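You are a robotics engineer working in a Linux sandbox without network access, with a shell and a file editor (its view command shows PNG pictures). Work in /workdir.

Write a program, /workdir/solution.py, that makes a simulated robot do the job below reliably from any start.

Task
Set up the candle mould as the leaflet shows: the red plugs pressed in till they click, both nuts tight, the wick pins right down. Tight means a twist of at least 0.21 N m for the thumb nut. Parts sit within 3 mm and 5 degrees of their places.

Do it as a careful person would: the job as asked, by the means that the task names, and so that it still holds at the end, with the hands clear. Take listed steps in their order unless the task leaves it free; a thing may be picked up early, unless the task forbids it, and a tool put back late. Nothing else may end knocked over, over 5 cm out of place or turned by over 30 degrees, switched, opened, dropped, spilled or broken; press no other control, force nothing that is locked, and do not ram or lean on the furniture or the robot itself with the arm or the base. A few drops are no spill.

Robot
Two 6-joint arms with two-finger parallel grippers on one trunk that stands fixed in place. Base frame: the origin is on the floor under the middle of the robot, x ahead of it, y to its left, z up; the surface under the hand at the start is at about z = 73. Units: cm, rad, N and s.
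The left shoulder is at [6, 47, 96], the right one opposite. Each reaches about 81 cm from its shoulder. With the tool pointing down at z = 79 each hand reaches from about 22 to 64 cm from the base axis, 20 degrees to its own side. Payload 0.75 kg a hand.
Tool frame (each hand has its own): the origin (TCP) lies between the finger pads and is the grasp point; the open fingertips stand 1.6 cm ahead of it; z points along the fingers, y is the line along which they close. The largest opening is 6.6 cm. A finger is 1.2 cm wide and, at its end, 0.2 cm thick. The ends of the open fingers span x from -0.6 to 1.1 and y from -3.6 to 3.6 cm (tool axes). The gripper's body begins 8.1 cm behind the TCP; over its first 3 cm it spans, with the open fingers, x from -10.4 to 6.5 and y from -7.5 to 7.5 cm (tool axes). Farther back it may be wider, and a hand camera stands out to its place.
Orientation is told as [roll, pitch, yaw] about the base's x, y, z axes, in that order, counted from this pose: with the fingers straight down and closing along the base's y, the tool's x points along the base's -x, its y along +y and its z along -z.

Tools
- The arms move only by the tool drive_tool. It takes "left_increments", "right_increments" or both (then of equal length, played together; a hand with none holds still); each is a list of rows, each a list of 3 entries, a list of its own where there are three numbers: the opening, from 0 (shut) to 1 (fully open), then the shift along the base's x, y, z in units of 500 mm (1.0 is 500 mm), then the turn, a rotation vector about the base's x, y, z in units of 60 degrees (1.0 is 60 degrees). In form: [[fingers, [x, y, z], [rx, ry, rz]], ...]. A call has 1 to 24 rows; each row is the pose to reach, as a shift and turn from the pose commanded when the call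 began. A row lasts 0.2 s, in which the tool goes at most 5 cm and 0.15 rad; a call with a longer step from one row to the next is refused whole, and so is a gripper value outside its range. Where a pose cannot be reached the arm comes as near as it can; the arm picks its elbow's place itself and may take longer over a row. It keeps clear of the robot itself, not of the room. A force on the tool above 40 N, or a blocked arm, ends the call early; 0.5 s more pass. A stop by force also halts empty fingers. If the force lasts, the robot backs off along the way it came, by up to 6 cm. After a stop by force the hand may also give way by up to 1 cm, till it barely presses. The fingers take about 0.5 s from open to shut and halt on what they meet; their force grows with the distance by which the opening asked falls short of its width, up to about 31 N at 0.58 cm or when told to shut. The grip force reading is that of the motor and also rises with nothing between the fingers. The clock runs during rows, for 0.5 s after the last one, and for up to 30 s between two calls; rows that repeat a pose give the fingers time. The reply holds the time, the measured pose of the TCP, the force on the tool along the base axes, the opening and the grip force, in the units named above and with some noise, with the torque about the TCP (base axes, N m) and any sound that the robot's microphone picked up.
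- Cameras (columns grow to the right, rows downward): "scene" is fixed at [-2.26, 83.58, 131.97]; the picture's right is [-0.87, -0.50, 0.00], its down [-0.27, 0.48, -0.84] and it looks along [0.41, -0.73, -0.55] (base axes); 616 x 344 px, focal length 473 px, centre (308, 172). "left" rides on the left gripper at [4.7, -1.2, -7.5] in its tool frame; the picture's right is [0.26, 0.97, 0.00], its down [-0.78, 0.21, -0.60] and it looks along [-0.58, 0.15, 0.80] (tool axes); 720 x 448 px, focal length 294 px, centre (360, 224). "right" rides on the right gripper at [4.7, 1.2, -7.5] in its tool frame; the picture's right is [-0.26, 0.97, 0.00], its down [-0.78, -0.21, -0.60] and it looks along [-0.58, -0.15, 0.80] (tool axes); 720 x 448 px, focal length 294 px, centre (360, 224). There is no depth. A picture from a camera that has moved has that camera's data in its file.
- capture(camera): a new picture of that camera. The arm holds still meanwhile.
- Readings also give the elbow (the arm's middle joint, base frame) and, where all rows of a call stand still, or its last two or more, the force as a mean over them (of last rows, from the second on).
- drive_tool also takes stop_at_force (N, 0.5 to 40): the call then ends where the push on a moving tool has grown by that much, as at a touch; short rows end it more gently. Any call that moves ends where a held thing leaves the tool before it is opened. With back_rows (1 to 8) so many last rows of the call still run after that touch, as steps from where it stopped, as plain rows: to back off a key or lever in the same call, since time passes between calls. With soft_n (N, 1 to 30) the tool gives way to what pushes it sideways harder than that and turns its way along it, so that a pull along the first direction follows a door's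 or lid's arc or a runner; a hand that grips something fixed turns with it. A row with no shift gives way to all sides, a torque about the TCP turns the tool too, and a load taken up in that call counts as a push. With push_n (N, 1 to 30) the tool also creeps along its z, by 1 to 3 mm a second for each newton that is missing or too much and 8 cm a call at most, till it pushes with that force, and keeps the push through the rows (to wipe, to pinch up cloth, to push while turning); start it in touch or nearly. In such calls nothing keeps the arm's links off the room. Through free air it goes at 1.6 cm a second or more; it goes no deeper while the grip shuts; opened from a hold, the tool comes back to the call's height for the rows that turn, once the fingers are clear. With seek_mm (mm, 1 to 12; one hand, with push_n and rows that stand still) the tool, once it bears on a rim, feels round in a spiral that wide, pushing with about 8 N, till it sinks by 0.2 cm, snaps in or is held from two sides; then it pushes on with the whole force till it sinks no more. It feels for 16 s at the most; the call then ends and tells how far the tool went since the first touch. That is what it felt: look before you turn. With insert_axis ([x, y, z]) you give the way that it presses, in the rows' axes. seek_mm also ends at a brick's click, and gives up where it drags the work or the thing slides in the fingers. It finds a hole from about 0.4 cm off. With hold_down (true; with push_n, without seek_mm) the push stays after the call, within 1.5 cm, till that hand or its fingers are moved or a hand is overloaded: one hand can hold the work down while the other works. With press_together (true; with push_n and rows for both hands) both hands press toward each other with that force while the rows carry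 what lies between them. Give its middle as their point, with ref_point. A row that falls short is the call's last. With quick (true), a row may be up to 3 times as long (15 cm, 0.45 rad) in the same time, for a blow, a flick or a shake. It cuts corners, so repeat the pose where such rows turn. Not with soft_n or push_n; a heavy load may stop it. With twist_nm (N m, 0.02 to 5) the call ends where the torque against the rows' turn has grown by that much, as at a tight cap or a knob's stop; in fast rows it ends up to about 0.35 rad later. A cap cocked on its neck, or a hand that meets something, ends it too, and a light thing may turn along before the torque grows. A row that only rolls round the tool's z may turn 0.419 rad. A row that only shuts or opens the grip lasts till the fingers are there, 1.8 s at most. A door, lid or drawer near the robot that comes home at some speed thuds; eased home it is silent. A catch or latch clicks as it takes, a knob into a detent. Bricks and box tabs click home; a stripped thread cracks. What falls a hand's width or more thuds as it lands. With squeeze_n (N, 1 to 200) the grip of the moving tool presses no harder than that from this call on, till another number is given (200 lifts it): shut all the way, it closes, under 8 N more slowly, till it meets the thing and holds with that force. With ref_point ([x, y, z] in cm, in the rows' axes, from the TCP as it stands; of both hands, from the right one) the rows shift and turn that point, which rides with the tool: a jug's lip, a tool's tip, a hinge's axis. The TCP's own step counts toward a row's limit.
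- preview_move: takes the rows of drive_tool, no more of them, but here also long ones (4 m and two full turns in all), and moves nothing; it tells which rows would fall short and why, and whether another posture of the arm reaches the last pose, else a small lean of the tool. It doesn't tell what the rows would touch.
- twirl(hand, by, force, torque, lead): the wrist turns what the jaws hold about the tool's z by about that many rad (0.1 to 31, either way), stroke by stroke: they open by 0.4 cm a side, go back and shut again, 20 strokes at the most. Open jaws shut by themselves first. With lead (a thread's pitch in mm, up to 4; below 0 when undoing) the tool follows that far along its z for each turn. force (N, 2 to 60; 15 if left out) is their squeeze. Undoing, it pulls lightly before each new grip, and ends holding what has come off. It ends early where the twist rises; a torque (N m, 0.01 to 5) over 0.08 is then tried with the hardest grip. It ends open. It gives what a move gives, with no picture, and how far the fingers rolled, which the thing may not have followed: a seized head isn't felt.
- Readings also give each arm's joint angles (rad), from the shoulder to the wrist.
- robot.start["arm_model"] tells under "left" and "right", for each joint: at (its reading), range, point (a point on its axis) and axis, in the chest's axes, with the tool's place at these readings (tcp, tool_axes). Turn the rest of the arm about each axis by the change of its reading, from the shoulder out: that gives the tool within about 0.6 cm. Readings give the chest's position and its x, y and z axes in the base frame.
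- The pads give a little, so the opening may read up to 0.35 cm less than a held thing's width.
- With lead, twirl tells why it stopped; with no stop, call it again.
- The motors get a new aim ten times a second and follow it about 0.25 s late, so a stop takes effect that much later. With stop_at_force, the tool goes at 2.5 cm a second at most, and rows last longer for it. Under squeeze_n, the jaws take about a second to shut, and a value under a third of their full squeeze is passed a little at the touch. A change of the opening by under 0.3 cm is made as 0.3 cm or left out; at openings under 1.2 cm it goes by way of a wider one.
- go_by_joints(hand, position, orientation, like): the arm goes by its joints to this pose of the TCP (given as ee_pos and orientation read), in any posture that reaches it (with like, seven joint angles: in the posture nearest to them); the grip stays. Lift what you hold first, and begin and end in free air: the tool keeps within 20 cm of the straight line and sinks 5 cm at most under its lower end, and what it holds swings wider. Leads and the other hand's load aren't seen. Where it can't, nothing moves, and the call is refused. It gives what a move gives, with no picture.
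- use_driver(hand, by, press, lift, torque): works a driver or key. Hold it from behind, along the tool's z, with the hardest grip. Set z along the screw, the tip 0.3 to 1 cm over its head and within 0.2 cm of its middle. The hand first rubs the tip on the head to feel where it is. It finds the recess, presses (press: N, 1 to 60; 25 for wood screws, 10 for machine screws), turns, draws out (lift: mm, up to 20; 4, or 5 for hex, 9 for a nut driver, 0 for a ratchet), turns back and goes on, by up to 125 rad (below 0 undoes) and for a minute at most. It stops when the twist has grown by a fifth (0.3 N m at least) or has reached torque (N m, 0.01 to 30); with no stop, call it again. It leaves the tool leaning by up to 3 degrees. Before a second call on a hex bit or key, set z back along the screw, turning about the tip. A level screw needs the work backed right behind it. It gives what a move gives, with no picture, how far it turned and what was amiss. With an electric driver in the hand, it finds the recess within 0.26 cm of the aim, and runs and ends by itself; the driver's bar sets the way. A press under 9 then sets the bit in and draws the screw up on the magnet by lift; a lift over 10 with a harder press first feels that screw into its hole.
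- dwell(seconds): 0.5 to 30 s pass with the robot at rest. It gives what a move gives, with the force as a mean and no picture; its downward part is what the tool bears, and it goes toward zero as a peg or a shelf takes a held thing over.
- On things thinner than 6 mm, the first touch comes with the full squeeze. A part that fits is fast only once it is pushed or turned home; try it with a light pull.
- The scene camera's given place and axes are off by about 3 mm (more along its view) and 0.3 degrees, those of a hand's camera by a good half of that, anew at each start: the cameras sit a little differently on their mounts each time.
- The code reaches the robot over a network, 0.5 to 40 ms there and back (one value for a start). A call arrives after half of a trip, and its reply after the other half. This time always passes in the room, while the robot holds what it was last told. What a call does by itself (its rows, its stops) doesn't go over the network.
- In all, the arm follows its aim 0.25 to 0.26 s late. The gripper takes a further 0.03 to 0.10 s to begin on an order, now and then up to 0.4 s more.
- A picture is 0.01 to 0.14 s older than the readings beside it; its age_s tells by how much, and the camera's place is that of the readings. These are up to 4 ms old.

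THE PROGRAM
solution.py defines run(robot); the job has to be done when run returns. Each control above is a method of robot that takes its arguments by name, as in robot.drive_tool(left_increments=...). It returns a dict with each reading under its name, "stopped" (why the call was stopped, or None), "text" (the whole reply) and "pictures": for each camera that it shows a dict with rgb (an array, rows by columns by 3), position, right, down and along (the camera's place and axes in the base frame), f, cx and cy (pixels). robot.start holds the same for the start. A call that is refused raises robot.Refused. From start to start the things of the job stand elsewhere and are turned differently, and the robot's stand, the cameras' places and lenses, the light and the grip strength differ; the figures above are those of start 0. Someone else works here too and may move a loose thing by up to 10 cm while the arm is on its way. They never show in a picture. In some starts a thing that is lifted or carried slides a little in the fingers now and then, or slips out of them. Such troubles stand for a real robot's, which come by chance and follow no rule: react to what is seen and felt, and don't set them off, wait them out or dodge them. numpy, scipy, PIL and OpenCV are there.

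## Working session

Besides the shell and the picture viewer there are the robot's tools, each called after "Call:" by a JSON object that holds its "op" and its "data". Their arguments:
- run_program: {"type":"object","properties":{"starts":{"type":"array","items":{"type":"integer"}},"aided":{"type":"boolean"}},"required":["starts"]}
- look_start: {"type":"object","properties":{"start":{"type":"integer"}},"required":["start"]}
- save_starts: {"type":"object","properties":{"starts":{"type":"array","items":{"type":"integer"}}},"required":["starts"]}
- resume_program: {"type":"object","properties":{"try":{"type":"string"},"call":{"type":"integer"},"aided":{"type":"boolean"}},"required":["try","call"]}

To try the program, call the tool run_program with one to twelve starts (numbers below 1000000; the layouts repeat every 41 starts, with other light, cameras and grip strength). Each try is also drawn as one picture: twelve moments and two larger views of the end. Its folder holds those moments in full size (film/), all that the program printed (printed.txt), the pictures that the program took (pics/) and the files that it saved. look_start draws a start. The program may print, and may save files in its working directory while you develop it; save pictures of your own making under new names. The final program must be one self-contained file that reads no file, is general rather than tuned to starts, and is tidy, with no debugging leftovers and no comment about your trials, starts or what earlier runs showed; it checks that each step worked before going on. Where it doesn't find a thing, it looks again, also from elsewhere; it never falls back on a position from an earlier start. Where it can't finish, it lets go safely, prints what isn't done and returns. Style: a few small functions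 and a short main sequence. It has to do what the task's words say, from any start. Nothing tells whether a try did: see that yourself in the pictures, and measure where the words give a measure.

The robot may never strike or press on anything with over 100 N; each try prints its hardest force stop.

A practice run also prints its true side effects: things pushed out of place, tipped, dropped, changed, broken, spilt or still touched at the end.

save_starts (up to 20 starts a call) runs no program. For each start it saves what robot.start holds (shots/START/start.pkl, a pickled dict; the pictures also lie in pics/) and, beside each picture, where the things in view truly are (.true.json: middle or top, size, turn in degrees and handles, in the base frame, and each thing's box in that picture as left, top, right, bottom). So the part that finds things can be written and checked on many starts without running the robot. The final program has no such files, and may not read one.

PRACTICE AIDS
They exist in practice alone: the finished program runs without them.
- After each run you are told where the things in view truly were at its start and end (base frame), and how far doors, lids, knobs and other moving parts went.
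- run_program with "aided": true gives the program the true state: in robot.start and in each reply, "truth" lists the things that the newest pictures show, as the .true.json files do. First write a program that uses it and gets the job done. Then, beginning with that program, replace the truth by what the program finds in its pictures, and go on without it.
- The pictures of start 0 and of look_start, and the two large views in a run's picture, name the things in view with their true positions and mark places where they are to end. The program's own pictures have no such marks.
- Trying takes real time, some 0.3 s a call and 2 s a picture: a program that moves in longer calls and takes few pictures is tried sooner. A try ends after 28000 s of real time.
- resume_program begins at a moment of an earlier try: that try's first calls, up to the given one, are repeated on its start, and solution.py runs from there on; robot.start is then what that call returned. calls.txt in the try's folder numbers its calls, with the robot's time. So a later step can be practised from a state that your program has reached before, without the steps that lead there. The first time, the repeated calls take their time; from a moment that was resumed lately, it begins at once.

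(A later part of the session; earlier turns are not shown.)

```bash
cd /workdir; cat src/d_bench.py
```

```text
# ---------------------------------------------------------------- the bench

@dataclass(frozen=True)
class Grip:
    """Where the fingertips go on a part, their heading on it, how far they open, and how awkward that is."""
    point: tuple
    span: float
    yaw: float = 0.0
    cost: float = 0.0

    def tool(self, tilt):
        """The tool's pose in the part's frame; the lower corner of the leaning fingertips keeps its height."""
        return pose(self.point + UP * 0.52 * abs(np.sin(tilt))) @ pointing(self.yaw, tilt) @ pose(-TIP)


@dataclass(frozen=True)
class Pinch(Grip):
    """A grip on a toppled part: from any side, the fingertips reach so far past a point of its axis."""
    depth: float = 0.0

    def tool(self, tilt):
        return pose(self.point) @ pointing(0, tilt) @ pose(UP * self.depth - TIP)


def pinches(z, span, depths):
    """Pinches at this height of a round part, the surest first."""
    return [Pinch((0, 0, z), span, 0, 0.6 * rank, depth) for rank, depth in enumerate(depths)]


def across(shifts, span, z=0.25):
    """Grips across a long part, so far off its middle."""
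    return [Grip((0, -shift, z), span, np.pi / 2, 0.015 * shift ** 2) for shift in shifts]


@dataclass(eq=False)
class Kind:
    """A kind of part: how it looks, how it is held, and where it goes. Heights are of its foot."""
    name: str
    shape: Shape
    level: float            # the height of its clearest edges
    tint: object            # a test of its colour, and
    patch: tuple            # the point of it that is tested
    width: float            # between the fingers
    squeeze: float          # how hard they hold it
    grips: list
    tight_grips: list       # for where it is hard to get at
    spots: tuple            # its places along the mould
    mouth: float            # where it first meets its place
    seat: float             # where it ends
    push: float             # the force that seats it
    care: float             # how near it has to be aimed
    lean: float = 45        # how far, in degrees, the fingers may lean on it
    long: bool = False
    falls: tuple = ()       # the angles, in degrees, by which it can topple, and
    pinches: tuple = ()     # how it is held then

    def __post_init__(self):
        self.skin = skin(self.shape.solids, 0.7)

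    def bottom(self, T):
        return apply(T, self.skin)[:, 2].min()

    def fallen(self, angle):
        """Its pose on the table when it has toppled by this angle, with the point of its pinches over the origin."""
        T = about(1, angle * DEG) @ inv(pose(self.pinches[0].point))
        return pose(-UP * self.bottom(T)) @ T


PLUGS = Kind("plug", PLUG, level=1.43, tint=lambda r, g, b: g < 0.62 * r, patch=(0, 0.9, 2.1),
             width=2.9, squeeze=14, grips=[Grip((0, 0, 1.7), 3.35)], tight_grips=[Grip((0, 0, 1.7), 3.3)],
             spots=HOLES, mouth=2.0, seat=1.2, push=22, care=0.1,
             falls=(90, 123, 180), pinches=pinches(1.12, 4.8, [0.5]))
TUBES = Kind("tube", TUBE, level=8.5, tint=lambda r, g, b: r < 0.7, patch=(0, 0, 8.5),
             width=3.5, squeeze=30, grips=[Grip((0, 0, 6.2), 4.4)], tight_grips=[Grip((0, 0, 7.2), 4.2)],
             spots=HOLES, mouth=3.6, seat=2.63, push=5, care=0.11, lean=75,
             falls=(90,), pinches=pinches(6.2, 4.4, [0.8, 0.35]))
PANS = Kind("pan", PAN, level=1.4, tint=lambda r, g, b: b > 0.65 * r, patch=(0, 0, 0.33),
            width=5.2, squeeze=30, grips=across((0, 2.5, 5), 6.2) + [Grip((0, y, 0.55), 4.6, 0, 1.0) for y in (-11.9, 11.9)],
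            tight_grips=across((-11, -8, -5, 0, 5, 8, 11), 5.9, 0.5),
            spots=(0,), mouth=POST_TOP, seat=11.13, push=3, care=0.09, long=True)
BARS = Kind("bar", BAR, level=1.2, tint=lambda r, g, b: g < 0.7, patch=(0, 0, 1.2),
            width=2.0, squeeze=30, grips=across((0, 2.5, 5, 8, 11), 3.0),
            tight_grips=across((-12, -9.5, 9.5, 12), 3.0),
            spots=(0,), mouth=POST_TOP, seat=12.53, push=3, care=0.085, long=True)
NUTS = Kind("nut", NUT, level=1.5, tint=lambda r, g, b: g > 0.62 * r, patch=(0, 0.9, 1.5),
            width=2.9, squeeze=20, grips=[Grip((0, 0, 0.3), 4.0)], tight_grips=[Grip((x, 0, 0.65), 3.6) for x in (-0.35, 0.35)],
            spots=POSTS, mouth=POST_TOP, seat=14.43, push=4, care=0.09,
            falls=(90, 180), pinches=pinches(1.0, 4.0, [0.35, -0.08]))
PINS = Kind("pin", PIN, level=13.3, tint=lambda r, g, b: g > 1.15 * r, patch=(0, 0, 12.7),
            width=1.4, squeeze=30, grips=[Grip((0, 0, 11.5), 2.4)], tight_grips=[Grip((0, 0, 11.8), 2.1)],
            spots=HOLES, mouth=13.73, seat=2.6, push=5, care=0.07, lean=75,
            falls=(87.4,), pinches=pinches(12.05, 2.4, [0.22]))
KINDS = PLUGS, TUBES, PANS, BARS, NUTS, PINS


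@dataclass(eq=False)
class Part:
    kind: Kind
    pose: np.ndarray
    home: bool = False          # seated in its place
    waiting: bool = False       # set down on its way there


def on_mould(T):
    return upright(T) and T[2, 3] > 0.9


def resting(kind, T, shift):
    """The doubt about the pose T of a part that rests at a known height."""
    if upright(T):
        return spread([shift, shift, 0.05], [0.7 * DEG if kind is PINS else 0.1 * DEG] * 2, shift / 8 if kind.long else 0.01)
    doubt = spread([shift, shift, 0.05], [0.1 * DEG] * 2, shift / 5)
    return carried(doubt, inv(T) @ pose(apply(T, kind.pinches[0].point)))


def looks_like(kind, T, views, solids):
    """Whether the views show the colour of this kind of part at T.

    A lying tube has none: it mirrors the room. A plug that shows its dark hole isn't upside down."""
    points = apply(T, [kind.patch, (0, 0, 0.65)])
    colours = [v.sample(v.project(points)[None])[0] for v in views if v.shows(points[:1], solids)[0]]
    if not colours or kind is TUBES and not upright(T):
        return upright(T) or kind is TUBES
    patch, hole = np.median(colours, 0)
    return kind.tint(*patch) and not (kind is PLUGS and T[2, 2] < -0.9 and hole[0] < 0.8 * patch[0])


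SEATED = 0.3                # how far off its height a part may be seen
AREA = np.array([-32.0, -58.0]), (62, 106)
TABLE = faces(box((-80, 80), (-120, 120), (-5, 0)))[None]
UNEXPLORED = np.array([faces(box((-80, 80), (-120, 120), (0, 15.5))),
                       faces(np.vstack([box((10, 50), (-120, 120), (0,)), box((23, 50), (-120, 120), (28,))]))])
GAZE = np.array([-0.25, 0.0, 0.97])
# Where the left camera looks first: x, y on the table, and the hand's heading and tilt in degrees.
SURVEY = np.array([(0, 2, -40, 15), (0, 4, -75, 25), (0, 10, -100, 0), (7, 6, -55, 5), (-2, 0, -15, 20), (-15, 2, -15, -10),
                   (-15, 24, -15, -10), (-2, 26, -95, -5), (-2, 24, -15, 5), (12, 24, -15, 15), (-6, 38, -15, 0)])


def mirror(arm):
    return 1, arm.sign, arm.sign, 1


class Bench:
    """The two arms and all that they know of the things on the table."""

    def __init__(self, robot):
        self.robot = robot
        self.arms = [Arm(robot, "left"), Arm(robot, "right")]
        self.fixtures = UNEXPLORED
        self.parts = []
        self.due = None             # the kind whose turn it is
        self.failed = []            # holds that have failed since the last good carry

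    def other(self, arm):
        return self.arms[arm is self.arms[0]]

    def solids(self, *skip):
        loose = [p.kind.shape.placed(p.pose) for p in self.parts if p not in skip and not any(p is a.held for a in self.arms)]
        return np.vstack([self.fixtures, *loose])

    def obstacles(self, arm, *skip):
        return np.vstack([TABLE, self.solids(*skip), self.other(arm).solids() - (0, 0, 0, 2.5)])

    def travel(self, arm, goal):
        path, solids = None, self.obstacles(arm)
        if goal is not None and arm.held and arm.held.kind is not PINS:
            path = arm.low_route(goal, solids, self.work_area[0][0] + 3)
        if goal is not None and not path:
            path = arm.route(goal, solids, 4 if arm.held else 13)
        if not path:
            raise Trouble(f"the {arm.side} arm has no clear way")
        arm.trim[:] = 0
        arm.follow(path, 2.2 if arm.held else 3.5)

    def park(self, arm):
        if abs(arm.q - arm.rest).max() > 0.05:
            self.travel(arm, arm.rest)

    def viewpoints(self, arm, target, yaw, tilt, distance):
        """Free joint angles from which the camera sees a point, the nearest to the wished ones first."""
        solids = self.obstacles(arm)
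        changes = [(y, t, d) for y in (0, -15, 15, -30, 30) for t in (0, -10, 10, 20, 30, 40) for d in (0, -4, 4, 9, 15)]
        for y, t, d in sorted(changes, key=lambda c: norm(np.divide(c, (15, 10, 5)))):
            T = pointing(yaw + y * DEG, tilt + t * DEG)
            T[:3, 3] = target - apply(T, arm.lens[:3, 3] + (distance + d) * GAZE)
            q = arm.geometry.joints(T, 1)
            if q is not None and arm.gaps(q, solids).min() > 1.8:
                yield q

    def look(self, arm):
        """A new view, its camera set right by the base where that shows."""
        view, geometry = arm.look(), arm.geometry
        slopes = geometry.sensitivity(arm.q)
        others = [self.other(arm).solids()] + [p.kind.shape.placed(p.pose) for p in self.parts]
        found = fit([view], BASE, np.eye(4), 2 * (slopes @ geometry.doubt @ slopes.T + geometry.JITTER), others)
        if found.match > 0.6 and found.count > 25:
            view.camera = inv(found.pose) @ view.camera
            geometry.learn(arm.q, view.camera @ inv(arm.lens), found)
        view.found = found  #D
        return view

    def tour(self, arm, stops):
        """Views of these stops, as far as the arm gets there."""
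        views = []
        for x, y, yaw, tilt in stops:
            q = next(self.viewpoints(arm, np.array([x, y, 0]), yaw * DEG, tilt * DEG, 35), None)
            if q is not None and arm.route(q, self.obstacles(arm), 13):
                self.travel(arm, q)
                arm.opening = FULL_WIDTH
                if arm.width < FULL_WIDTH - 0.5:
                    arm.open(FULL_WIDTH)
                views.append(self.look(arm))
        return views

    def find_base(self, arm):
        """Looks for the base and makes it the origin of this arm's work frame."""
        for x, y, tilt in ((31, 8, 27), (27, 10, 12), (36, 12, 33), (31, 18, 22), (30, 2, 22)):
            tool = pose((x, y * arm.sign, TABLE_HEIGHT + 27)) @ pointing(-0.26 * arm.sign, tilt * DEG)
            arm.follow([joints_for(inv(arm.mount) @ tool)])
            arm.align_lens()
            view = arm.look()
            corner = arm.geometry.shoulder[:2, 3] - arm.mount[:2, 3] + (22, -35)
            wide = spread([1.5, 1.5, 2], [3 * DEG] * 3)
            fits = [fit([view], BASE, T, wide) for T in candidates([view], BASE, headings(-18, 19, 3), 2, (corner, (50, 70)), 12, 2.5)]
            best = max(fits, key=lambda f: f.match * f.count / (f.count + 30))
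            fits += [fit([view], BASE, best.pose @ pose((0, y, 0)), wide / 4) for y in (-5, 0, 5)]
            best = max(fits, key=lambda f: f.match * f.count / (f.count + 30))
            print(arm.side, "base", offset(best.pose).round(2), round(best.match, 2), best.count)  #D
            if best.match > 0.83 and best.count > 100:
                view.camera = inv(best.pose) @ view.camera
                for each in self.arms:
                    if not each.geometry.sightings:
                        each.geometry.shoulder = inv(flat(*best.pose[:2, 3], 0, heading(best.pose))) @ each.geometry.shoulder
                arm.geometry.learn(arm.q, view.camera @ inv(arm.lens), best)
                return view
        raise Trouble("the mould's base was not found")

    def survey(self):
        """Calibrates both arms and returns their views of the whole table."""
        for arm in self.arms:
            arm.restart()
            arm.follow([arm.rest])
        views = []
        for arm in self.arms:
            taken = [self.find_base(arm)] + self.tour(arm, SURVEY * mirror(arm))
            self.park(arm)
            for view in taken:
                view.camera = arm.geometry.tool(view.joints) @ arm.lens
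            views += taken
        return views

    def find_fixtures(self, views):
        """Finds the leaflet and the pins' block; the space behind the mould stays barred if the leaflet isn't found."""
        wide = spread([1.5, 2.5, 0.1], [0.2 * DEG, 0.5 * DEG, 2 * DEG])
        leaflet = max((fit(views[::2], LEAFLET, flat(12, y), wide) for y in range(-16, 17, 4)), key=lambda f: f.match)
        blocks = [fit(views, BLOCK, T, resting(BARS, T, 0.3), [BASE.faces])
                  for T in candidates(views, BLOCK, headings(0, 180, 5), BLOCK_TOP, AREA, 6)]
        block = max(blocks, key=lambda f: f.match)
        print("leaflet", offset(leaflet.pose).round(2), round(leaflet.match, 2), "block", offset(block.pose).round(2), round(block.match, 2))  #D
        robot = np.mean([arm.geometry.root() @ inv(arm.mount) for arm in self.arms], 0)
        self.fixtures = np.vstack([BASE.faces, STAND @ inv(robot), BLOCK.placed(block.pose),
                                   LEAFLET.placed(leaflet.pose) if leaflet.match > 0.7 else UNEXPLORED[1:]])

    def guesses(self, kind, views, toppled):
        """Poses on the table at which the views may show a part of this kind."""
        attitudes = headings(0, 180, 2) if kind.long else [pose(UP * 0.5 * (kind is PINS))]
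        poses = candidates(views, kind.shape, attitudes, kind.level, AREA, 30 if kind is PINS else 12)
        for T in map(kind.fallen, kind.falls * toppled):
            level = apply(T, kind.pinches[0].point)[2]
            poses += candidates(views, kind.shape, headings(0, 360, 4 if T[2, 2] > -0.9 else 360, T), level, AREA, 30, 1.5)
        return poses

    def detect(self, kind, views, guesses, sure):
        """Takes in the missing parts of this kind that the views show at these poses, the surest first."""
        solids = [self.solids()]
        found = [fit(views, kind.shape, T, resting(kind, T, 0.2 if upright(T) else 0.5), solids)
                 for T in guesses if looks_like(kind, T, views, solids)]
        for f in sorted(found, key=lambda f: -f.match * f.count / (f.count + 20)):
            apart = all(norm((p.pose - f.pose)[:2] @ np.r_[kind.skin.mean(0), 1]) > kind.width for p in self.parts if p.kind is kind)
            free = kind is PINS or distances(apply(f.pose, kind.skin), self.fixtures).min() > -0.8
            clear = f.match > sure + 0.08 * (not upright(f.pose)) and f.count > 70
            if clear and apart and free and self.missing(kind) and looks_like(kind, f.pose, views, solids):
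                self.parts.append(Part(kind, f.pose))
                print("  found", kind.name, f.pose[:3, 3].round(2), f.pose[:3, 2].round(2), round(f.match, 2), f.count)  #D

    def judge(self, views, part, T):
        """The fit of a part that should sit as at T, and how far above or below that it is at most."""
        kind, side = part.kind, 0.06 if part.kind.long and on_mould(T) else 0.15
        near, far = (fit(views, kind.shape, T, spread([side, side, z], [tilt * DEG] * 2, side / 13), [self.solids(part)])
                     for z, tilt in ((0.15, 0.7), (0.6, 2.5)))
        found = far if far.match > near.match + 0.07 else near
        error = abs(apply(found.pose, kind.skin) - apply(T, kind.skin))[:, 2].max()
        print("    check", kind.name, (offset(inv(T) @ found.pose)[:3] * 10).round(1), (offset(inv(T) @ found.pose)[3:] / DEG).round(1), round(near.match, 2), round(far.match, 2), found.count, "error", round(error, 2), end="")  #D
        self.robot.tell(self, None, T, part.kind) if getattr(self.robot, "truth", None) else print()  #D
        return found, error

    def detect_on_mould(self, kind, views):
        """Parts of this kind that aren't known yet and are in or on their places."""
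        parts = []
        for y in kind.spots:
            T = flat(0, y, kind.seat)
            if all(norm((p.pose - T)[:3, 3]) > 3 for p in self.parts if p.kind is kind):
                found, error = self.judge(views, Part(kind, T), T)
                if found.match > 0.68 and found.count > 15 and looks_like(kind, found.pose, views, [self.solids()]):
                    home = error < SEATED and (kind is not PLUGS or self.clicks() > self.count(PLUGS, home=True))
                    parts.append(Part(kind, T if home else found.pose, home, True))
                    print("  found on mould", kind.name, y, home)  #D
        return parts

    def clicks(self):
        """How many plugs have snapped in and not popped out again."""
        return sum(arm.heard.count("snap") - arm.heard.count("pop") for arm in self.arms)

    def explore(self):
        views = self.survey()
        self.find_fixtures(views)
        for kind in KINDS:
            self.detect(kind, views, self.guesses(kind, views, False), 0.55)
        places = [p.pose[:2, 3] for p in self.parts]
        self.work_area = np.min(places, 0), np.max(places, 0)

    def count(self, kind, home=False):
        return sum(p.kind is kind and p.home >= home for p in self.parts)

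    def missing(self, kind):
        return len(kind.spots) - self.count(kind)

    def review(self, views, lost, sure):
        """Forgets the loose parts that are gone from their places, and takes in those that are missing."""
        for part in [p for p in self.parts if not on_mould(p.pose)]:
            found = fit(views, part.kind.shape, part.pose, resting(part.kind, part.pose, 0.1), [self.solids(part)])
            if found.count > 60 and found.match < 0.35:
                print("  gone", part.kind.name, part.pose[:2, 3].round(1), round(found.match, 2), found.count)  #D
                self.parts.remove(part)
        for kind in filter(self.missing, KINDS):
            last_seen = [lost.pose] if kind is lost.kind and abs(kind.bottom(lost.pose)) < 0.4 else []
            self.detect(kind, views, self.guesses(kind, views, True) + last_seen, sure)
            if kind is self.due:
                self.parts += self.detect_on_mould(kind, views)[:self.missing(kind)]
        return not any(map(self.missing, KINDS))

    def search(self, lost):
        """Looks for missing parts from several sides, first around the one that was lost and then all over the table."""
        views, near = [], lost.pose[:3, 3]
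        for arm in sorted(self.arms, key=lambda a: norm(a.geometry.root()[:2, 3] - near[:2])):
            outward = bearing(arm.geometry.root(), near)
            self.park(self.other(arm))
            views += self.tour(arm, [(*near[:2], outward / DEG + turn, 0) for turn in (-50, 0, 50)])
            if self.review(views, lost, 0.68):
                return
        for arm in self.arms:
            self.park(self.other(arm))
            views += self.tour(arm, SURVEY * mirror(arm))
        self.review(views, lost, 0.58)
```

```bash
cd /workdir; cat src/e_plan.py
```

```text
# ---------------------------------------------------------------- planning

EASY, HARD = 1.4, 2.6       # costs of a carry
RIGHTS_ITSELF = 30          # a plug or a nut that is let go at this lean, in degrees, falls upright
TILTS = (-30, -15, 0, 10, 20, 28, 35, 42, 50, 58, 66)


@dataclass(frozen=True)
class Hold:
    """A way to hold a part: the arm, the grip and the lean of the fingers."""
    arm: Arm
    grip: Grip
    tilt: float

    def tool(self):
        return self.grip.tool(self.tilt)


def rise(kind, T):
    """How far a part at T has to rise to come free."""
    return max(0, (kind.mouth if on_mould(T) else BLOCK_TOP * (kind is PINS and upright(T))) - T[2, 3])


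def guises(kind, T, outward, turns):
    """The poses that a part at T has as well by its symmetry, each with what it costs to grip it so."""
    if kind.long:
        return [(0, flat(*T[:3, 3], heading(T) + half)) for half in (0, np.pi)]
    if abs(T[2, 2]) > 0.9:
        flip = about(1, np.pi * (T[2, 2] < 0))
        return [(abs(t) / 100, flat(*T[:3, 3], outward + t * DEG) @ flip) for t in sorted(turns, key=abs)]
    T = T @ about(2, np.arctan2(T[2, 1], T[2, 0]))
    ends = [T, T @ pose(UP * TUBE_LENGTH) @ about(1, np.pi)] if kind is TUBES else [T]
    return [(abs(t) / 25, end @ about(2, half + t * DEG)) for t in (0, -15, 15, -30, 30) for half in (0, np.pi) for end in ends]


def stance(hold, kind, T, solids, poses):
    """The cost and the best of its poses for a hold to grip a part at T, let it go and lift it."""
    arm, best, grip = hold.arm, (np.inf, None), hold.tool()
    for cost, turned in poses:
        tool = turned @ grip
        lean = np.arccos(np.clip(-tool[2, 2], -1, 1))
        cost += hold.grip.cost + 0.4 * lean ** 2 + 0.3 * (tool[2, 0] > 0.02)
        if cost >= best[0] or lean > 76 * DEG:
            continue
        way = [tool, tool @ BACK] + [pose(UP * z) @ tool for z in np.linspace(1, rise(kind, T) + HOVER, 3)]
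        joints = list(takewhile(lambda q: q is not None, (arm.geometry.joints(P, 1 if on_mould(T) else 0.45) for P in way)))
        if len(joints) < len(way) or arm.gaps(joints[0], solids, hold.grip.span, False).min() < 0.12:
            continue
        gap = min(arm.gaps(q, solids, hold.grip.span, False).min() for q in joints[1:])
        _, _, elbow, _, wrist, _ = np.min(joints, 0)
        cost += 2 * max(0, 1.2 - gap) + 2 * max(0, 0.85 - elbow) + max(0, 0.6 - wrist)
        if gap > 0.2 and cost < best[0]:
            best = cost, turned
    return best


@dataclass
class Carry:
    """A part, the way it is held, and its poses where it is taken and where it is left."""
    cost: float
    part: Part
    hold: Hold
    start: np.ndarray
    end: np.ndarray


def cheapest(part, starts, ends):
    """The best carry between two tables of stances, or None."""
    carries = [Carry(starts[h][0] + ends[h][0], part, h, starts[h][1], ends[h][1]) for h in starts if h in ends]
    return min(carries, key=lambda c: c.cost, default=None)


def lowest_cost(table):
    return min((cost for cost, _ in table.values()), default=np.inf)


class Planner(Bench):
    """Chooses the next carry: to a part's place, on the way there, or out of the way."""

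    def holds(self, kind, grips, tilts):
        return [Hold(arm, grip, t * DEG) for arm in self.arms for grip in grips for t in tilts if t <= kind.lean]

    def pinches(self, kind):
        return [Hold(arm, grip, t * DEG) for arm in self.arms for grip in kind.pinches for t in range(-175, 181, 5)]

    def stances(self, kind, T, *skip, extra=(), holds=None, turns=range(-120, 121, 12)):
        """The holds that work for a part at T, each with its cost and the part's pose for it."""
        if holds is None:
            holds = self.holds(kind, kind.grips, TILTS) if upright(T) else self.pinches(kind)
        solids = np.vstack([TABLE, self.solids(*skip), *extra])
        poses = {arm: guises(kind, T, bearing(arm.geometry.root(), T[:3, 3]), turns) for arm in self.arms}
        table = {hold: stance(hold, kind, T, solids, poses[hold.arm]) for hold in holds if hold not in self.failed}
        return {hold: entry for hold, entry in table.items() if entry[1] is not None}

    def starts(self, part, *skip):
        """The stances in which a part can be picked up; if it is hard to get at, the best few of a closer search."""
        table = self.stances(part.kind, part.pose, part, *skip)
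        if table or not upright(part.pose):
            return table
        holds = self.holds(part.kind, part.kind.tight_grips, range(-30, 76, 5))
        table = self.stances(part.kind, part.pose, part, *skip, holds=holds, turns=range(-180, 180, 3))
        return dict(sorted(table.items(), key=lambda item: item[1][0])[:8])

    def loose(self, *kinds):
        parts = [p for p in self.parts if p.kind in kinds and not p.home]
        return sorted(parts, key=lambda p: distances(p.pose[None, :3, 3], BASE.faces[:1])[0])

    def open_spots(self, kind):
        """The places still to be filled, beginning at the end away from the parts."""
        filled = [p.pose[1, 3] for p in self.parts if p.kind is kind and p.home]
        side = np.sign(sum(p.pose[1, 3] for p in self.parts if p.kind is kind and not on_mould(p.pose)))
        return sorted((y for y in kind.spots if all(abs(y - f) > 1 for f in filled)), key=lambda y: y * side)

    def middle(self):
        """The point of the table that both arms reach best."""
        return np.mean([arm.geometry.root()[:2, 3] for arm in self.arms], 0) + (29, 0)

    def places(self, part, near, attitudes):
        """Free places on the table for a part in these attitudes, the nearest to a point first."""
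        solids, (low, high), margin = self.solids(part), self.work_area, 10 * part.kind.long
        points = [(x, y) for x in np.arange(low[0], 7, 2) for y in np.arange(low[1] + margin, high[1] - margin, 2)
                  if abs(y) > 21 + margin or x < -10]
        tried = [part.pose[:2, 3]]
        for point in sorted(np.array(points), key=lambda point: norm(point - near)):
            if len(tried) < 16 and all(norm(point - other) > 4.5 for other in tried):
                free = [T for T in flat(*point) @ np.array(attitudes) for skin in [apply(T, part.kind.skin)]
                        if skin[:, 0].min() > low[0] - 3 and distances(skin, solids).min() > 2]
                tried += [point] * bool(free)
                yield from free

    def stations(self, part, near):
        """Where a part can wait upright, the nearest to a point first: a pin only in an empty tube."""
        if part.kind in (PLUGS, NUTS) and not upright(part.pose):
            return self.places(part, near, [np.eye(4), *headings(0, 360, 45, part.kind.fallen(RIGHTS_ITSELF))])
        if part.kind is not PINS:
            return self.places(part, near, [np.eye(4)])
        taken = [p.pose[1, 3] for p in self.parts if p.kind is PINS and on_mould(p.pose)]
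        return [flat(0, y, PINS.seat) for y in sorted(HOLES, key=lambda y: abs(y - near[1])) if all(abs(y - t) > 1 for t in taken)]

    def shelve(self, part, stations, next_cost):
        """A carry that takes a part to one of these stations; next_cost tells what the step after that would cost."""
        starts, best, lowest = self.starts(part), None, np.inf
        for T in stations if starts else ():
            carry = cheapest(part, starts, self.stances(part.kind, T, part, holds=starts))
            cost = carry.cost + next_cost(T) if carry else np.inf
            if cost < lowest:
                best, lowest = carry, cost
            if lowest < lowest_cost(starts) + 2 * EASY:
                break
        return best

    def relay(self, part):
        """A carry that lays a toppled part down so that the next one can stand it up."""
        kind, ends = part.kind, {}
        for T in islice(self.stations(part, self.middle()), 4):
            ends |= self.stances(kind, T, part, holds=self.pinches(kind))
        lying = self.places(part, self.middle(), headings(0, 360, 30, kind.fallen(kind.falls[0])))
        return self.shelve(part, lying, lambda T: lowest_cost(self.stances(kind, T, part, holds=ends)))

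    def make_room(self, kind, T, works):
        """A carry that takes away a loose part in the way at T; works tells whether doing without some is enough."""
        def gap(part):
            return distances(T[None, :3, 3], part.kind.shape.placed(part.pose)).min()

        blockers = sorted((p for p in self.loose(*KINDS[:-1]) if 0 < gap(p) + (p.pose is not T) < 15), key=gap)
        if not blockers or not works(*blockers):
            return None
        for part in blockers[::-1]:
            if works(*(p for p in blockers if p is not part)):
                blockers.remove(part)
        for part in blockers:
            away = (part.pose - T)[:2, 3]
            stations = self.stations(part, T[:2, 3] + 25 * away / norm(away))
            carry = self.shelve(part, stations, lambda U: self.later(part, U) + 9 * (norm((U - T)[:2, 3]) < 18))
            if carry:
                return carry
        return None

    def free(self, part, near, next_cost):
        """A carry that stands a part at a station, or one that prepares for that."""
        return (self.shelve(part, self.stations(part, near), next_cost)
                or (None if upright(part.pose) else self.relay(part))
                or self.make_room(part.kind, part.pose, lambda *skip: self.starts(part, *skip)))

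    def toward(self, kind, y):
        """The next carry toward filling this place, or None."""
        seat, loose = flat(0, y, kind.seat), self.loose(kind)
        misplaced = [p for p in loose if norm((p.pose - seat)[:2, 3]) < 1]
        toppled = [p for p in loose if not upright(p.pose)]
        ends = self.stances(kind, seat, *misplaced)

        def direct(part, T):
            return cheapest(part, self.stances(kind, T, part, holds=ends), ends)

        def onward(part, T, limit):
            carry = direct(part, T)
            return carry.cost if carry and carry.cost < limit else np.inf

        if toppled:
            carry = self.free(toppled[0], (self.middle()[0], y), lambda T: min(onward(toppled[0], T, np.inf), HARD))
        elif not ends:
            carry = self.make_room(kind, seat, lambda *skip: self.stances(kind, seat, *misplaced, *skip))
        else:
            carries = []
            for part in misplaced or loose:
                carries.append(direct(part, part.pose))
                if carries[-1] and carries[-1].cost < (np.inf if part.waiting else EASY):
                    return carries[-1]
            carry = min(filter(None, carries), key=lambda c: c.cost, default=None)
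            limit = carry.cost - 0.5 if carry else np.inf
            if limit > HARD - 0.5:
                detours = (self.free(p, self.middle(), lambda T: onward(p, T, limit)) for p in misplaced or loose)
                carry = next(filter(None, detours), carry)
        return carry

    def later(self, part, T):
        """What it would cost to take a part from T when its turn has come."""
        earlier = KINDS[:KINDS.index(part.kind) + (not part.kind.long)]
        mould = [k.shape.placed(flat(0, y, k.seat)) for k in earlier for y in k.spots]
        return lowest_cost(self.stances(part.kind, T, part, *self.loose(*earlier), extra=mould))

    def rescue(self, part):
        """A carry that takes a part away from where the growing mould would shut it in, or None."""
        cost = self.later(part, part.pose)
        if part.waiting or cost < EASY or cost < lowest_cost(self.stances(part.kind, part.pose, part)) + 0.8 < np.inf:
            return None
        return self.free(part, (-14, part.pose[1, 3]), lambda T: self.later(part, T))

    def poke(self, part, *points):
        """The arm and the attitude with which shut fingertips best get to these points at a part, or None."""
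        solids, best, best_score = np.vstack([TABLE, self.solids(part)]), None, 0
        for arm, tilt, turn in product(self.arms, range(10, 51, 10), range(-60, 61, 20)):
            hold = Hold(arm, Grip((0, 0, 0), 0, bearing(arm.geometry.root(), points[0]) + turn * DEG), tilt * DEG)
            joints = [arm.geometry.joints(pose(p) @ hold.tool() @ back, 1) for p in points for back in (np.eye(4), BACK)]
            if all(q is not None for q in joints):
                score = min(min(arm.gaps(q, solids, 0).min() for q in joints), 1) - tilt / 400 - abs(turn) / 1000
                if score > best_score:
                    best, best_score = hold, score
        return best
```

```bash
cd /workdir; cat src/f_job.py
```

```text
# ---------------------------------------------------------------- handling

SHOULDER = 13.3             # the height at which the posts widen below their threads
PLUG_PINCHED = 2.78         # fingers that stand wider apart have caught a plug's flange
SPIRAL = [(0, 0), (0, 0), (0.12, 0), (-0.12, 0), (0, 0.12), (0, -0.12), (0.17, 0.17), (-0.17, -0.17), (0.17, -0.17), (-0.17, 0.17)]


class Lost(Trouble):
    """A part is not where it was thought to be."""


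class Hands(Planner):
    """Picks parts up, puts them in or down, and looks at what came of it."""

    def approach(self, hold, T):
        """Brings the fingers, set for a hold, to just short of a part at T."""
        self.park(self.other(hold.arm))
        hold.arm.opening = hold.grip.span
        self.travel(hold.arm, hold.arm.geometry.joints(T @ hold.tool() @ BACK))

    def locate(self, arm, part, T):
        """The exact pose of a part that should be at T; a long one may have been slid along itself."""
        kind, views, solids = part.kind, [self.look(arm)], [self.solids(part)]
        found = self.judge(views, part, T)[0] if on_mould(T) else fit(views, kind.shape, T, resting(kind, T, 0.2), solids)
        print("    located", offset(inv(T) @ found.pose)[:3].round(2), round(found.match, 2), found.count, end=" ")  #D
        print("others", [(p.kind.name, round(float(norm((p.pose - T)[:2, 3]))), round(float(f.match), 2), f.count) for p in self.parts if p is not part and not on_mould(p.pose) for f in [fit(views, p.kind.shape, p.pose, resting(p.kind, p.pose, 0.1), [self.solids(p)])] if f.count > 15 and f.match < 0.55])  #D
        rivals = [fit(views, kind.shape, found.pose @ pose((0, y, 0)), spread([0.1, 0.8, 0.05], [0.1 * DEG] * 3), solids)
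                  for y in np.arange(-10, 11, 2) if y and kind.long and not on_mould(T)]
        if rivals: print("    rivals", [(round(float(f.match), 2), f.count) for f in rivals])  #D
        if found.match < 0.45 or any(f.match * f.count > 1.12 * found.match * found.count and f.match > found.match for f in rivals):
            raise Lost(f"a {kind.name} is not where it was")
        return found.pose

    def lift(self, arm):
        arm.glide(pose(UP * (rise(arm.held.kind, arm.tool() @ arm.grip) + HOVER)) @ arm.tool())

    def pick(self, carry):
        part, hold, arm, kind = carry.part, carry.hold, carry.hold.arm, carry.part.kind
        print("  pick", kind.name, carry.start[:3, 3].round(1), arm.side, "tilt", round(hold.tilt / DEG), hold.grip.point[1], "hd", round(heading(carry.start) / DEG), "to", carry.end[:3, 3].round(1), "hd", round(heading(carry.end) / DEG), "cost", round(carry.cost, 1), "t", arm.reply["time_s"], "call", self.robot.n)  #D
        self.approach(hold, carry.start)
        part.pose = self.locate(arm, part, carry.start)
        arm.settle(part.pose @ hold.tool(), [TIP], 0.15)
        arm.close(kind.squeeze)
        print("    width", arm.width, arm.reply[arm.side + "_finger_force"], "off", (apply(inv(arm.tool()) @ part.pose, hold.grip.point) - TIP).round(2))  #D
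        if not arm.grips(hold) or arm.width > (PLUG_PINCHED if kind is PLUGS and upright(part.pose) else hold.grip.span - 0.45):
            raise Trouble(f"the fingers got no good hold of a {kind.name}")
        arm.held, arm.hold, arm.grip = part, hold, inv(arm.tool()) @ part.pose
        arm.grip[1, 3] -= apply(arm.grip, hold.grip.point)[1]
        self.lift(arm)

    def bring(self, arm, T):
        self.travel(arm, arm.geometry.joints(T @ inv(arm.grip)))

    def let_go(self, arm, width):
        if arm.held:
            arm.held.pose = arm.tool() @ arm.grip
        arm.held, arm.opening = None, min(width, FULL_WIDTH)
        with suppress(Stopped):
            arm.press(TIP, 0)
        if arm.width < arm.opening - 0.3:
            arm.open(width)
        with suppress(Stopped):
            arm.back_off()

    def regard(self, arm, helped=()):
        """Measures how the held part sits in the fingers, where it may have slid."""
        kind = arm.held.kind
        if not arm.grips(arm.hold):
            raise Lost(f"a {kind.name} has slipped out of the fingers")
        views = [self.look(arm), *helped]
        tool = views[0].camera @ inv(arm.lens)
        give = max(0, 1 - (arm.width + 0.1) / kind.width) * (kind is PLUGS)
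        squash = np.diag([1 + give / 6, 1 - give, 1, 1])
        fits = []
        for slide in (0.12, 0.7):
            doubt = carried(spread([slide, 0.04, slide], np.array([1, 12 * slide, 1]) * DEG), inv(arm.grip) @ pose(TIP))
            fits.append(fit(views, kind.shape, tool @ arm.grip @ squash, doubt, [self.solids()]))
        found = fits[int(fits[1].match > max(fits[0].match + 0.1, 0.62))]
        u, _, vt = np.linalg.svd((found.pose @ inv(squash))[:3, :3])
        found.pose[:3, :3] = u @ vt
        change = offset(inv(tool @ arm.grip) @ found.pose)  #D
        print("    in hand", (change[:3] * 10).round(1), (change[3:] / DEG).round(1), [round(float(f.match), 2) for f in fits], found.count, "base", [(round(float(v.found.match), 2), v.found.count) for v in views], ((tool - arm.tool())[:3, 3] * 10).round(1), "SLID" * bool(norm(change[:3]) > 0.4))  #D
        if found.match > 0.45:
            arm.grip = inv(tool) @ found.pose
        if getattr(self.robot, "truth", None): self.robot.tell(self, arm, tool @ arm.grip)  #D

    def view_of(self, arm, target):
        """A slanting view of a point; none if this arm's camera can't get there."""
        q = next(self.viewpoints(arm, target, bearing(arm.geometry.root(), target), 45 * DEG, 24), None)
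        if q is None:
            return []
        self.travel(arm, q)
        return [self.look(arm)]

    def report(self, arm, tag, T):  #D
        P = arm.tool() @ arm.grip  #D
        print("     ", tag, (P[:3, 3] - T[:3, 3] * (1, 1, 0)).round(2), (swing(inv(T) @ P) / DEG).round(1), arm.reply.get(arm.side + "_mean force", arm.reply[arm.side + "_contact_force"]), arm.width, self.clicks())  #D

    def feet(self, arm):
        """The points of the held part that have to meet its place, in the tool's frame."""
        return apply(arm.grip, [(0, y, 0) for y in POSTS] if arm.held.kind.long else [(0, 0, 0)])

    def height(self, arm):
        return apply(arm.tool(), self.feet(arm))[:, 2].max()

    def over(self, arm, T, z, x=0, y=0, yaw=0):
        """The tool's pose that holds the part over its place T with its foot at height z, and so far aside."""
        return pose((x, y, z - T[2, 3])) @ T @ about(2, yaw) @ inv(arm.grip)

    def enter(self, arm, T):
        """Feels for the way into the place at T, by trying around it."""
        kind = arm.held.kind
        mouth = T[2, 3] + rise(kind, T)
        self.bring(arm, self.over(arm, T, mouth + HOVER) @ arm.grip)
        for x, y in SPIRAL:
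            self.regard(arm, self.view_of(self.other(arm), T[:3, 3] * (1, 1, 0) + UP * mouth) if kind is PINS else ())
            arm.settle(self.over(arm, T, mouth + 0.3, x, y), self.feet(arm), kind.care)
            arm.glide(self.over(arm, T, mouth - (1.1 if kind.long else 0.8), x, y), pace=0.35)
            if kind.long:
                self.regard(arm)
            self.report(arm, "probe", T)  #D
            if self.height(arm) < mouth - (0.5 if kind.long else 0.3):
                return
            arm.glide(self.over(arm, T, mouth + 1))
        raise Trouble(f"a {kind.name} does not go into its place")

    def press_home(self, arm, T):
        """Presses a short part down till it clicks or goes no further."""
        kind, clicks = arm.held.kind, self.count(PLUGS, home=True)
        arm.glide(self.over(arm, T, T[2, 3]), pace=0.8)
        self.report(arm, "down", T)  #D
        for extra in (0, 4, 8, 12):
            arm.press(arm.grip[:3, 3], kind.push + extra)
            self.report(arm, kind.push + extra, T)  #D
            if self.clicks() > clicks if kind is PLUGS else self.height(arm) < T[2, 3] + 0.15:
                return
        if kind is PLUGS:
            raise Trouble("a plug does not click")

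    def slide_home(self, arm, T):
        """Lowers a long part along the posts, with a wobble if it catches on their shoulders."""
        for wobble in (0.15, 0.22, 0.3, None):
            arm.glide(self.over(arm, T, T[2, 3]), pace=0.8)
            self.report(arm, "down", T)  #D
            arm.press(arm.grip[:3, 3], arm.held.kind.push)
            self.regard(arm)
            self.report(arm, "pressed", T)  #D
            if wobble is None or self.height(arm) < T[2, 3] + 0.4:
                return
            arm.glide(self.over(arm, T, SHOULDER + 0.4))
            arm.glide(*(self.over(arm, T, SHOULDER - 0.5 * t, *wobble * np.sin(np.array([3, 4, 5]) * 2 * np.pi * t) / (1, 1, 16))
                        for t in np.linspace(0, 1, 41)), pace=0.25)

    def set_down(self, arm, T):
        self.bring(arm, pose(UP * HOVER) @ T)
        self.regard(arm)
        arm.settle(pose(UP * 0.2) @ T @ inv(arm.grip), [TIP], 0.2)
        arm.glide(pose(-UP * 0.2) @ T @ inv(arm.grip), pace=0.4)

    def put(self, arm, T):
        kind = arm.held.kind
        if rise(kind, T):
            self.enter(arm, T)
            (self.slide_home if kind.long else self.press_home)(arm, T)
        else:
            self.set_down(arm, T)
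        self.let_go(arm, arm.hold.grip.span)

    def check(self, arm, part, T):
        """Whether a part sits as at T, by a second view if need be; its pose becomes T if so, else the one seen."""
        views = [self.look(arm)]
        found, error = self.judge(views, part, T)
        if found.match < 0.6 or error > SEATED:
            found, error = self.judge(views + self.view_of(arm, apply(T, part.kind.patch)), part, T)
        if found.match < 0.45:
            raise Lost(f"a {part.kind.name} is not where it was left")
        part.pose = T if error <= SEATED else found.pose
        return error <= SEATED

    def tamp(self, part, T):
        """Presses with shut fingers on a long part that has stuck on its way down to T, near its higher end."""
        point = max(apply(part.pose, [(0, y, part.kind.patch[2]) for y in (-5, 5)]), key=lambda p: p[2])
        hold = self.poke(part, point, point + UP * (T - part.pose)[2, 3])
        print("  tamp", point, hold and (hold.arm.side, hold.tilt))  #D
        if hold is None:
            return
        self.approach(hold, pose(point))
        hold.arm.settle(pose(point + UP * 0.3) @ hold.tool(), [TIP], 0.2)
        hold.arm.glide(flat(*point[:2], T[2, 3] + part.kind.patch[2]) @ hold.tool(), pace=0.3)
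        hold.arm.press(TIP, 6)
        self.let_go(hold.arm, 0)
        self.check(hold.arm, part, T)

    def shove(self, part):
        """Pushes a long part that lies too close to the base along itself, till one of its ends stands free."""
        for way in sorted((1, -1), key=lambda way: -way * part.pose[1, 3]):
            T = part.pose @ flat(0, 0, 0, np.pi * (way * part.pose[1, 1] < 0))
            length = 19 - way * apply(T, (0, 13.5, 0))[1]
            points = apply(T, [(0, y, 0.3) for y in (-15.3, length - 14.2)])
            hold = self.poke(part, *points)
            print("  shove", way, length, points, hold and (hold.arm.side, hold.tilt, hold.grip.yaw))  #D
            if hold and length > 1 and distances(apply(T @ pose((0, length + 1, 0)), part.kind.skin), self.solids(part))[1:].min() > 0:
                self.approach(hold, pose(points[0]))
                hold.arm.settle(pose(points[0]) @ hold.tool(), [TIP], 0.2)
                hold.arm.glide(pose(points[1]) @ hold.tool(), pace=0.4)
                hold.arm.glide(pose(points[1] - T[:3, 1]) @ hold.tool())
                self.let_go(hold.arm, 0)
                self.find_anew(part)
                return True
        return False

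    def find_anew(self, part):
        self.parts = [p for p in self.parts if p is not part]
        self.search(part)

    def put_back(self, carry):
        """Returns the held part to where it came from; on the table it is left to right itself."""
        arm, kind, T = carry.hold.arm, carry.part.kind, carry.start
        if not rise(kind, T):
            T = T @ carry.hold.tool() @ arm.grip
            T = pose(-UP * kind.bottom(T)) @ T
        self.lift(arm)
        self.put(arm, T)

    def recover(self, carry):
        """Frees the hand after a failed carry, and finds out where the part is."""
        arm, part = carry.hold.arm, carry.part
        if arm.held and arm.grips(carry.hold):
            with suppress(Lost, Stopped):
                self.put_back(carry)
        if arm.held and arm.grips(carry.hold):
            raise Trouble(f"a {part.kind.name} cannot be put back")
        if arm.held or norm((arm.tool() - part.pose @ carry.hold.tool())[:3, 3]) < 3:
            self.let_go(arm, max(carry.hold.grip.span, arm.width + 1.7 * (arm.opening == 0)))
        self.find_anew(part)

    def move(self, carry):
        """Tries a carry, and notes where the part is after it."""
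        arm, part = carry.hold.arm, carry.part
        try:
            self.pick(carry)
            self.put(arm, carry.end)
            part.waiting = True
            if not (upright(carry.start) or on_mould(carry.end)):
                self.find_anew(part)
            elif not self.check(arm, part, carry.end) and part.kind.long and on_mould(carry.end):
                self.tamp(part, carry.end)
            self.failed = []
        except Trouble as trouble:
            print(f"Trying again, since {trouble}.")
            self.failed.append(carry.hold)
            self.recover(carry)


# ---------------------------------------------------------------- the nuts

NUT_DOWN = 13.73            # the height of a tight nut's foot
FLAT = 45 * DEG             # from one flat of a nut to the next
NOTCHES = 6                 # steps of a stroke in that angle
DROP = 0.125 / 8            # how far the nut sinks in that angle
TRAVEL = 48                 # flats that it runs before it meets the bar
ACROSS_CORNERS = 2.8        # fingers that stand wider apart are not on the flats
TWIST = 0.29                # N m, beyond the arm's own friction


class Nut:
    """A nut on its post, and the strokes with which one hand turns it."""

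    def __init__(self, job, part):
        self.job, self.part = job, part
        self.centre = flat(0, part.pose[1, 3], NUT_DOWN)
        solids = np.vstack([TABLE, job.solids(part)])
        holds = job.holds(NUTS, [Grip((0, 0, 0.5), 5.2)], (10, 20, 28, 35, 42))
        entries = job.stances(NUTS, self.centre, part, holds=holds, turns=range(-24, 25, 12))
        arcs = {hold: self.arc(hold, solids) for hold in entries}
        if all(len(arc) < 2 * NOTCHES for arc in arcs.values()):
            raise Trouble("no hand can turn a nut")
        self.hold = max(arcs, key=lambda hold: (len(arcs[hold]) - NOTCHES) * (1 - 0.5 * hold.tilt))
        self.arm, self.entry, self.path = self.hold.arm, entries[self.hold][1], arcs[self.hold]
        self.phase = 0          # the step of the path at which the fingers face two flats
        self.flats = 0.0        # how far the nut has been turned
        self.idle = []          # the arm's readings of the twist while the nut ran free
        self.twists = [0, 0]    # and what it read beyond those since
        self.tight = False
        print("  screw", self.arm.side, round(self.hold.tilt / DEG), len(self.path) * 7.5, {(h.arm.side[0], round(h.tilt / DEG)): len(p) * 7.5 for h, p in arcs.items() if p})  #D

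    def arc(self, hold, solids):
        """The joint angles of the longest clockwise stroke that a hold can give the nut."""
        arm, halves = hold.arm, []
        for way in (1, -1):
            yaws = bearing(arm.geometry.root(), self.centre[:3, 3]) + way * np.arange(0.5, 19) * FLAT / NOTCHES
            path = (arm.geometry.joints(self.centre @ about(2, yaw) @ hold.tool(), 1) for yaw in yaws)
            halves.append(list(takewhile(lambda q: q is not None and arm.gaps(q, solids, hold.grip.span).min() > 0.3, path)))
        return halves[0][::-1] + halves[1]

    def step(self):
        return int(np.argmin(norm(self.path - self.arm.q, axis=1)))

    def swing_to(self, step):
        here = self.step()
        self.arm.follow(self.path[here:step + 1] if here < step else self.path[step:here + 1][::-1], 3.85)

    def take_hold(self, flats, squeeze):
        """Shuts the fingers on the nut; returns the steps for a stroke of up to so many flats."""
        starts = range(self.phase % NOTCHES, len(self.path), NOTCHES)
        flats = min(flats, len(starts) - 1)
        first = starts[(len(starts) - 1 - flats) // 2]
        self.swing_to(first)
        self.arm.close(squeeze)
        if abs(self.arm.width - ACROSS_CORNERS) > 0.4:
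            self.arm.open(self.hold.grip.span)
            raise Trouble("the fingers get no hold on a nut")
        return first, first + flats * NOTCHES

    def twist(self):
        """The torque with which the nut resists, as the arm reads it."""
        reply, side = self.arm.reply, self.arm.side
        lever = (self.arm.tool() - self.centre)[:3, 3] / 100
        return (reply[side + "_ft_torque"] + np.cross(lever, reply[side + "_contact_force"]))[2]

    def spin(self, first, last):
        self.arm.follow(self.path[first:last + 1], 3.85)
        self.idle.append(self.twist())
        return last

    def wind(self, first, last):
        """Turns a notch at a time, till the nut resists enough or begins to force the fingers apart."""
        narrowest = self.arm.width
        for step in range(first + 1, last + 1):
            self.arm.follow([self.path[step]])
            print("        wind", step, round(self.twist() - np.median(self.idle), 2), self.arm.width, self.arm.reply[self.arm.side + "_ft_torque"][2])  #D
            self.twists.append(self.twist() - np.median(self.idle))
            narrowest = min(narrowest, self.arm.width)
            self.tight = np.mean(self.twists[-3:]) > TWIST - 0.05 * (self.arm.width > narrowest + 0.1)
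            if self.tight:
                break
        return step

    def turn_to(self, flats, stroke, squeeze):
        """Comes to the nut, turns it on to so many flats in all or till it is tight, and leaves it."""
        self.job.approach(self.hold, self.entry)
        self.arm.settle(self.entry @ self.hold.tool(), [TIP], 0.2)
        while not self.tight and self.flats < flats - 0.5:
            first, last = self.take_hold(round(flats - self.flats), squeeze)
            try:
                last = stroke(first, last)
            except Stopped:
                last = max(first + 1, self.step())
            self.flats += (last - first) / NOTCHES
            self.phase = last + (self.arm.width > ACROSS_CORNERS)
            self.job.robot.nut(self.job, self.arm, self.part, self.hold, "%s %.2f %d-%d idle %.2f" % ("TIGHT" if self.tight else "turned", self.flats, first, self.phase, self.twist()), self.flats > 43)  #D
            self.arm.open(self.hold.grip.span)
        self.swing_to(int(np.argmin(norm(self.path - self.arm.geometry.joints(self.entry @ self.hold.tool()), axis=1))))
        self.arm.back_off()

    def run_down(self, flats):
        """Spins the nut down to so many flats, and makes sure by eye that it has sunk as far."""
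        for _ in range(3):
            self.turn_to(flats, self.spin, 15)
            self.part.pose = expected = pose(UP * DROP * (TRAVEL - flats)) @ self.centre
            with suppress(Lost):
                self.job.check(self.arm, self.part, expected)
            behind = (self.part.pose - expected)[2, 3]
            if behind < SEATED:
                return
            self.flats -= behind / DROP - 6
        raise Trouble("a nut does not run down its post")


# ---------------------------------------------------------------- the job

class Job(Hands):
    def fill(self, kind, y):
        """Gets a part of this kind into its place at y."""
        for _ in range(14):
            for part in self.loose(kind):
                part.home = np.allclose(part.pose[:3, 2:], [(0, 0), (0, y), (1, kind.seat)])
            if y not in self.open_spots(kind):
                return
            carry = self.toward(kind, y)
            if carry:
                self.move(carry)
            else:
                self.retreat(kind)
        raise Trouble(f"a {kind.name} could not be put in its place")

    def retreat(self, kind):
        """Does what may open a way where no carry was found."""
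        if self.failed:
            self.failed = []
        elif self.missing(kind):
            self.search(Part(kind, np.eye(4)))
        elif not (kind.long and self.shove(self.loose(kind)[0])):
            raise Trouble(f"there is no way to bring a {kind.name} to its place")

    def rescue_all(self):
        """Moves out the parts that the growing mould would shut in."""
        for _ in range(6):
            carry = next(filter(None, map(self.rescue, self.loose(TUBES, PANS, BARS, NUTS))), None)
            if carry is None:
                return
            self.move(carry)

    def step(self, kind):
        self.due = kind
        if kind in (PLUGS, TUBES):
            self.rescue_all()
        for y in self.open_spots(kind):
            self.fill(kind, y)

    def tighten(self):
        """Runs both nuts down, then tightens them by turns, so that the pan stays level on the tubes."""
        nuts = [Nut(self, part) for part in self.parts if part.kind is NUTS]
        for nut in nuts:
            nut.run_down(TRAVEL - 2)
        self.robot.checkpoint(self, "down", nuts)  #D
        for more in range(24):
            nut = nuts[more % 2 - 1]
            if not nut.tight:
                nut.turn_to(TRAVEL + more, nut.wind, 200)
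        if not all(nut.tight for nut in nuts):
            raise Trouble("the nuts do not come tight")

    def inspect(self):
        """Looks the finished mould over from both sides."""
        views = []
        for arm in self.arms:
            self.park(self.other(arm))
            views += self.view_of(arm, np.array([0, 5 * arm.sign, 11]))
        for part in self.parts:
            found, error = self.judge(views, part, part.pose)
            if found.match > 0.75 and found.count > 40 and error > 1.5 * SEATED:
                raise Trouble(f"a {part.kind.name} does not sit right")
        if self.clicks() < len(HOLES):
            raise Trouble("a plug has come loose")

    def withdraw(self):
        """Lays down what a hand still holds, and takes both hands away."""
        for arm in self.arms:
            with suppress(Trouble):
                self.park(arm)
            if arm.held:
                with suppress(Trouble):
                    arm.glide(pose(-UP * arm.held.kind.bottom(arm.tool() @ arm.grip)) @ arm.tool(), stop_at_force=10)
                with suppress(Trouble):
                    self.let_go(arm, arm.hold.grip.span)
                    self.park(arm)


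def run(robot):
    job = Job(robot)
    try:
        job.explore()
        robot.checkpoint(job, "explored", None)  #D
        for kind in (PLUGS, TUBES, PANS, BARS, NUTS):
            job.step(kind)
            robot.checkpoint(job, kind.name, None)  #D
        job.tighten()
        robot.checkpoint(job, "tight", None)  #D
        job.step(PINS)
        robot.checkpoint(job, "pin", None)  #D
        job.inspect()
        print("The candle mould is set up.")
    except (Trouble, robot.Refused) as trouble:
        robot.checkpoint(job, "trouble", None)  #D
        left = [kind.name + "s" * (len(kind.spots) > 1) for kind in KINDS if job.open_spots(kind)]
        print(f"Not done: {trouble}. Still to be put in place: {', '.join(left) or 'nothing'}.")
    job.withdraw()
```

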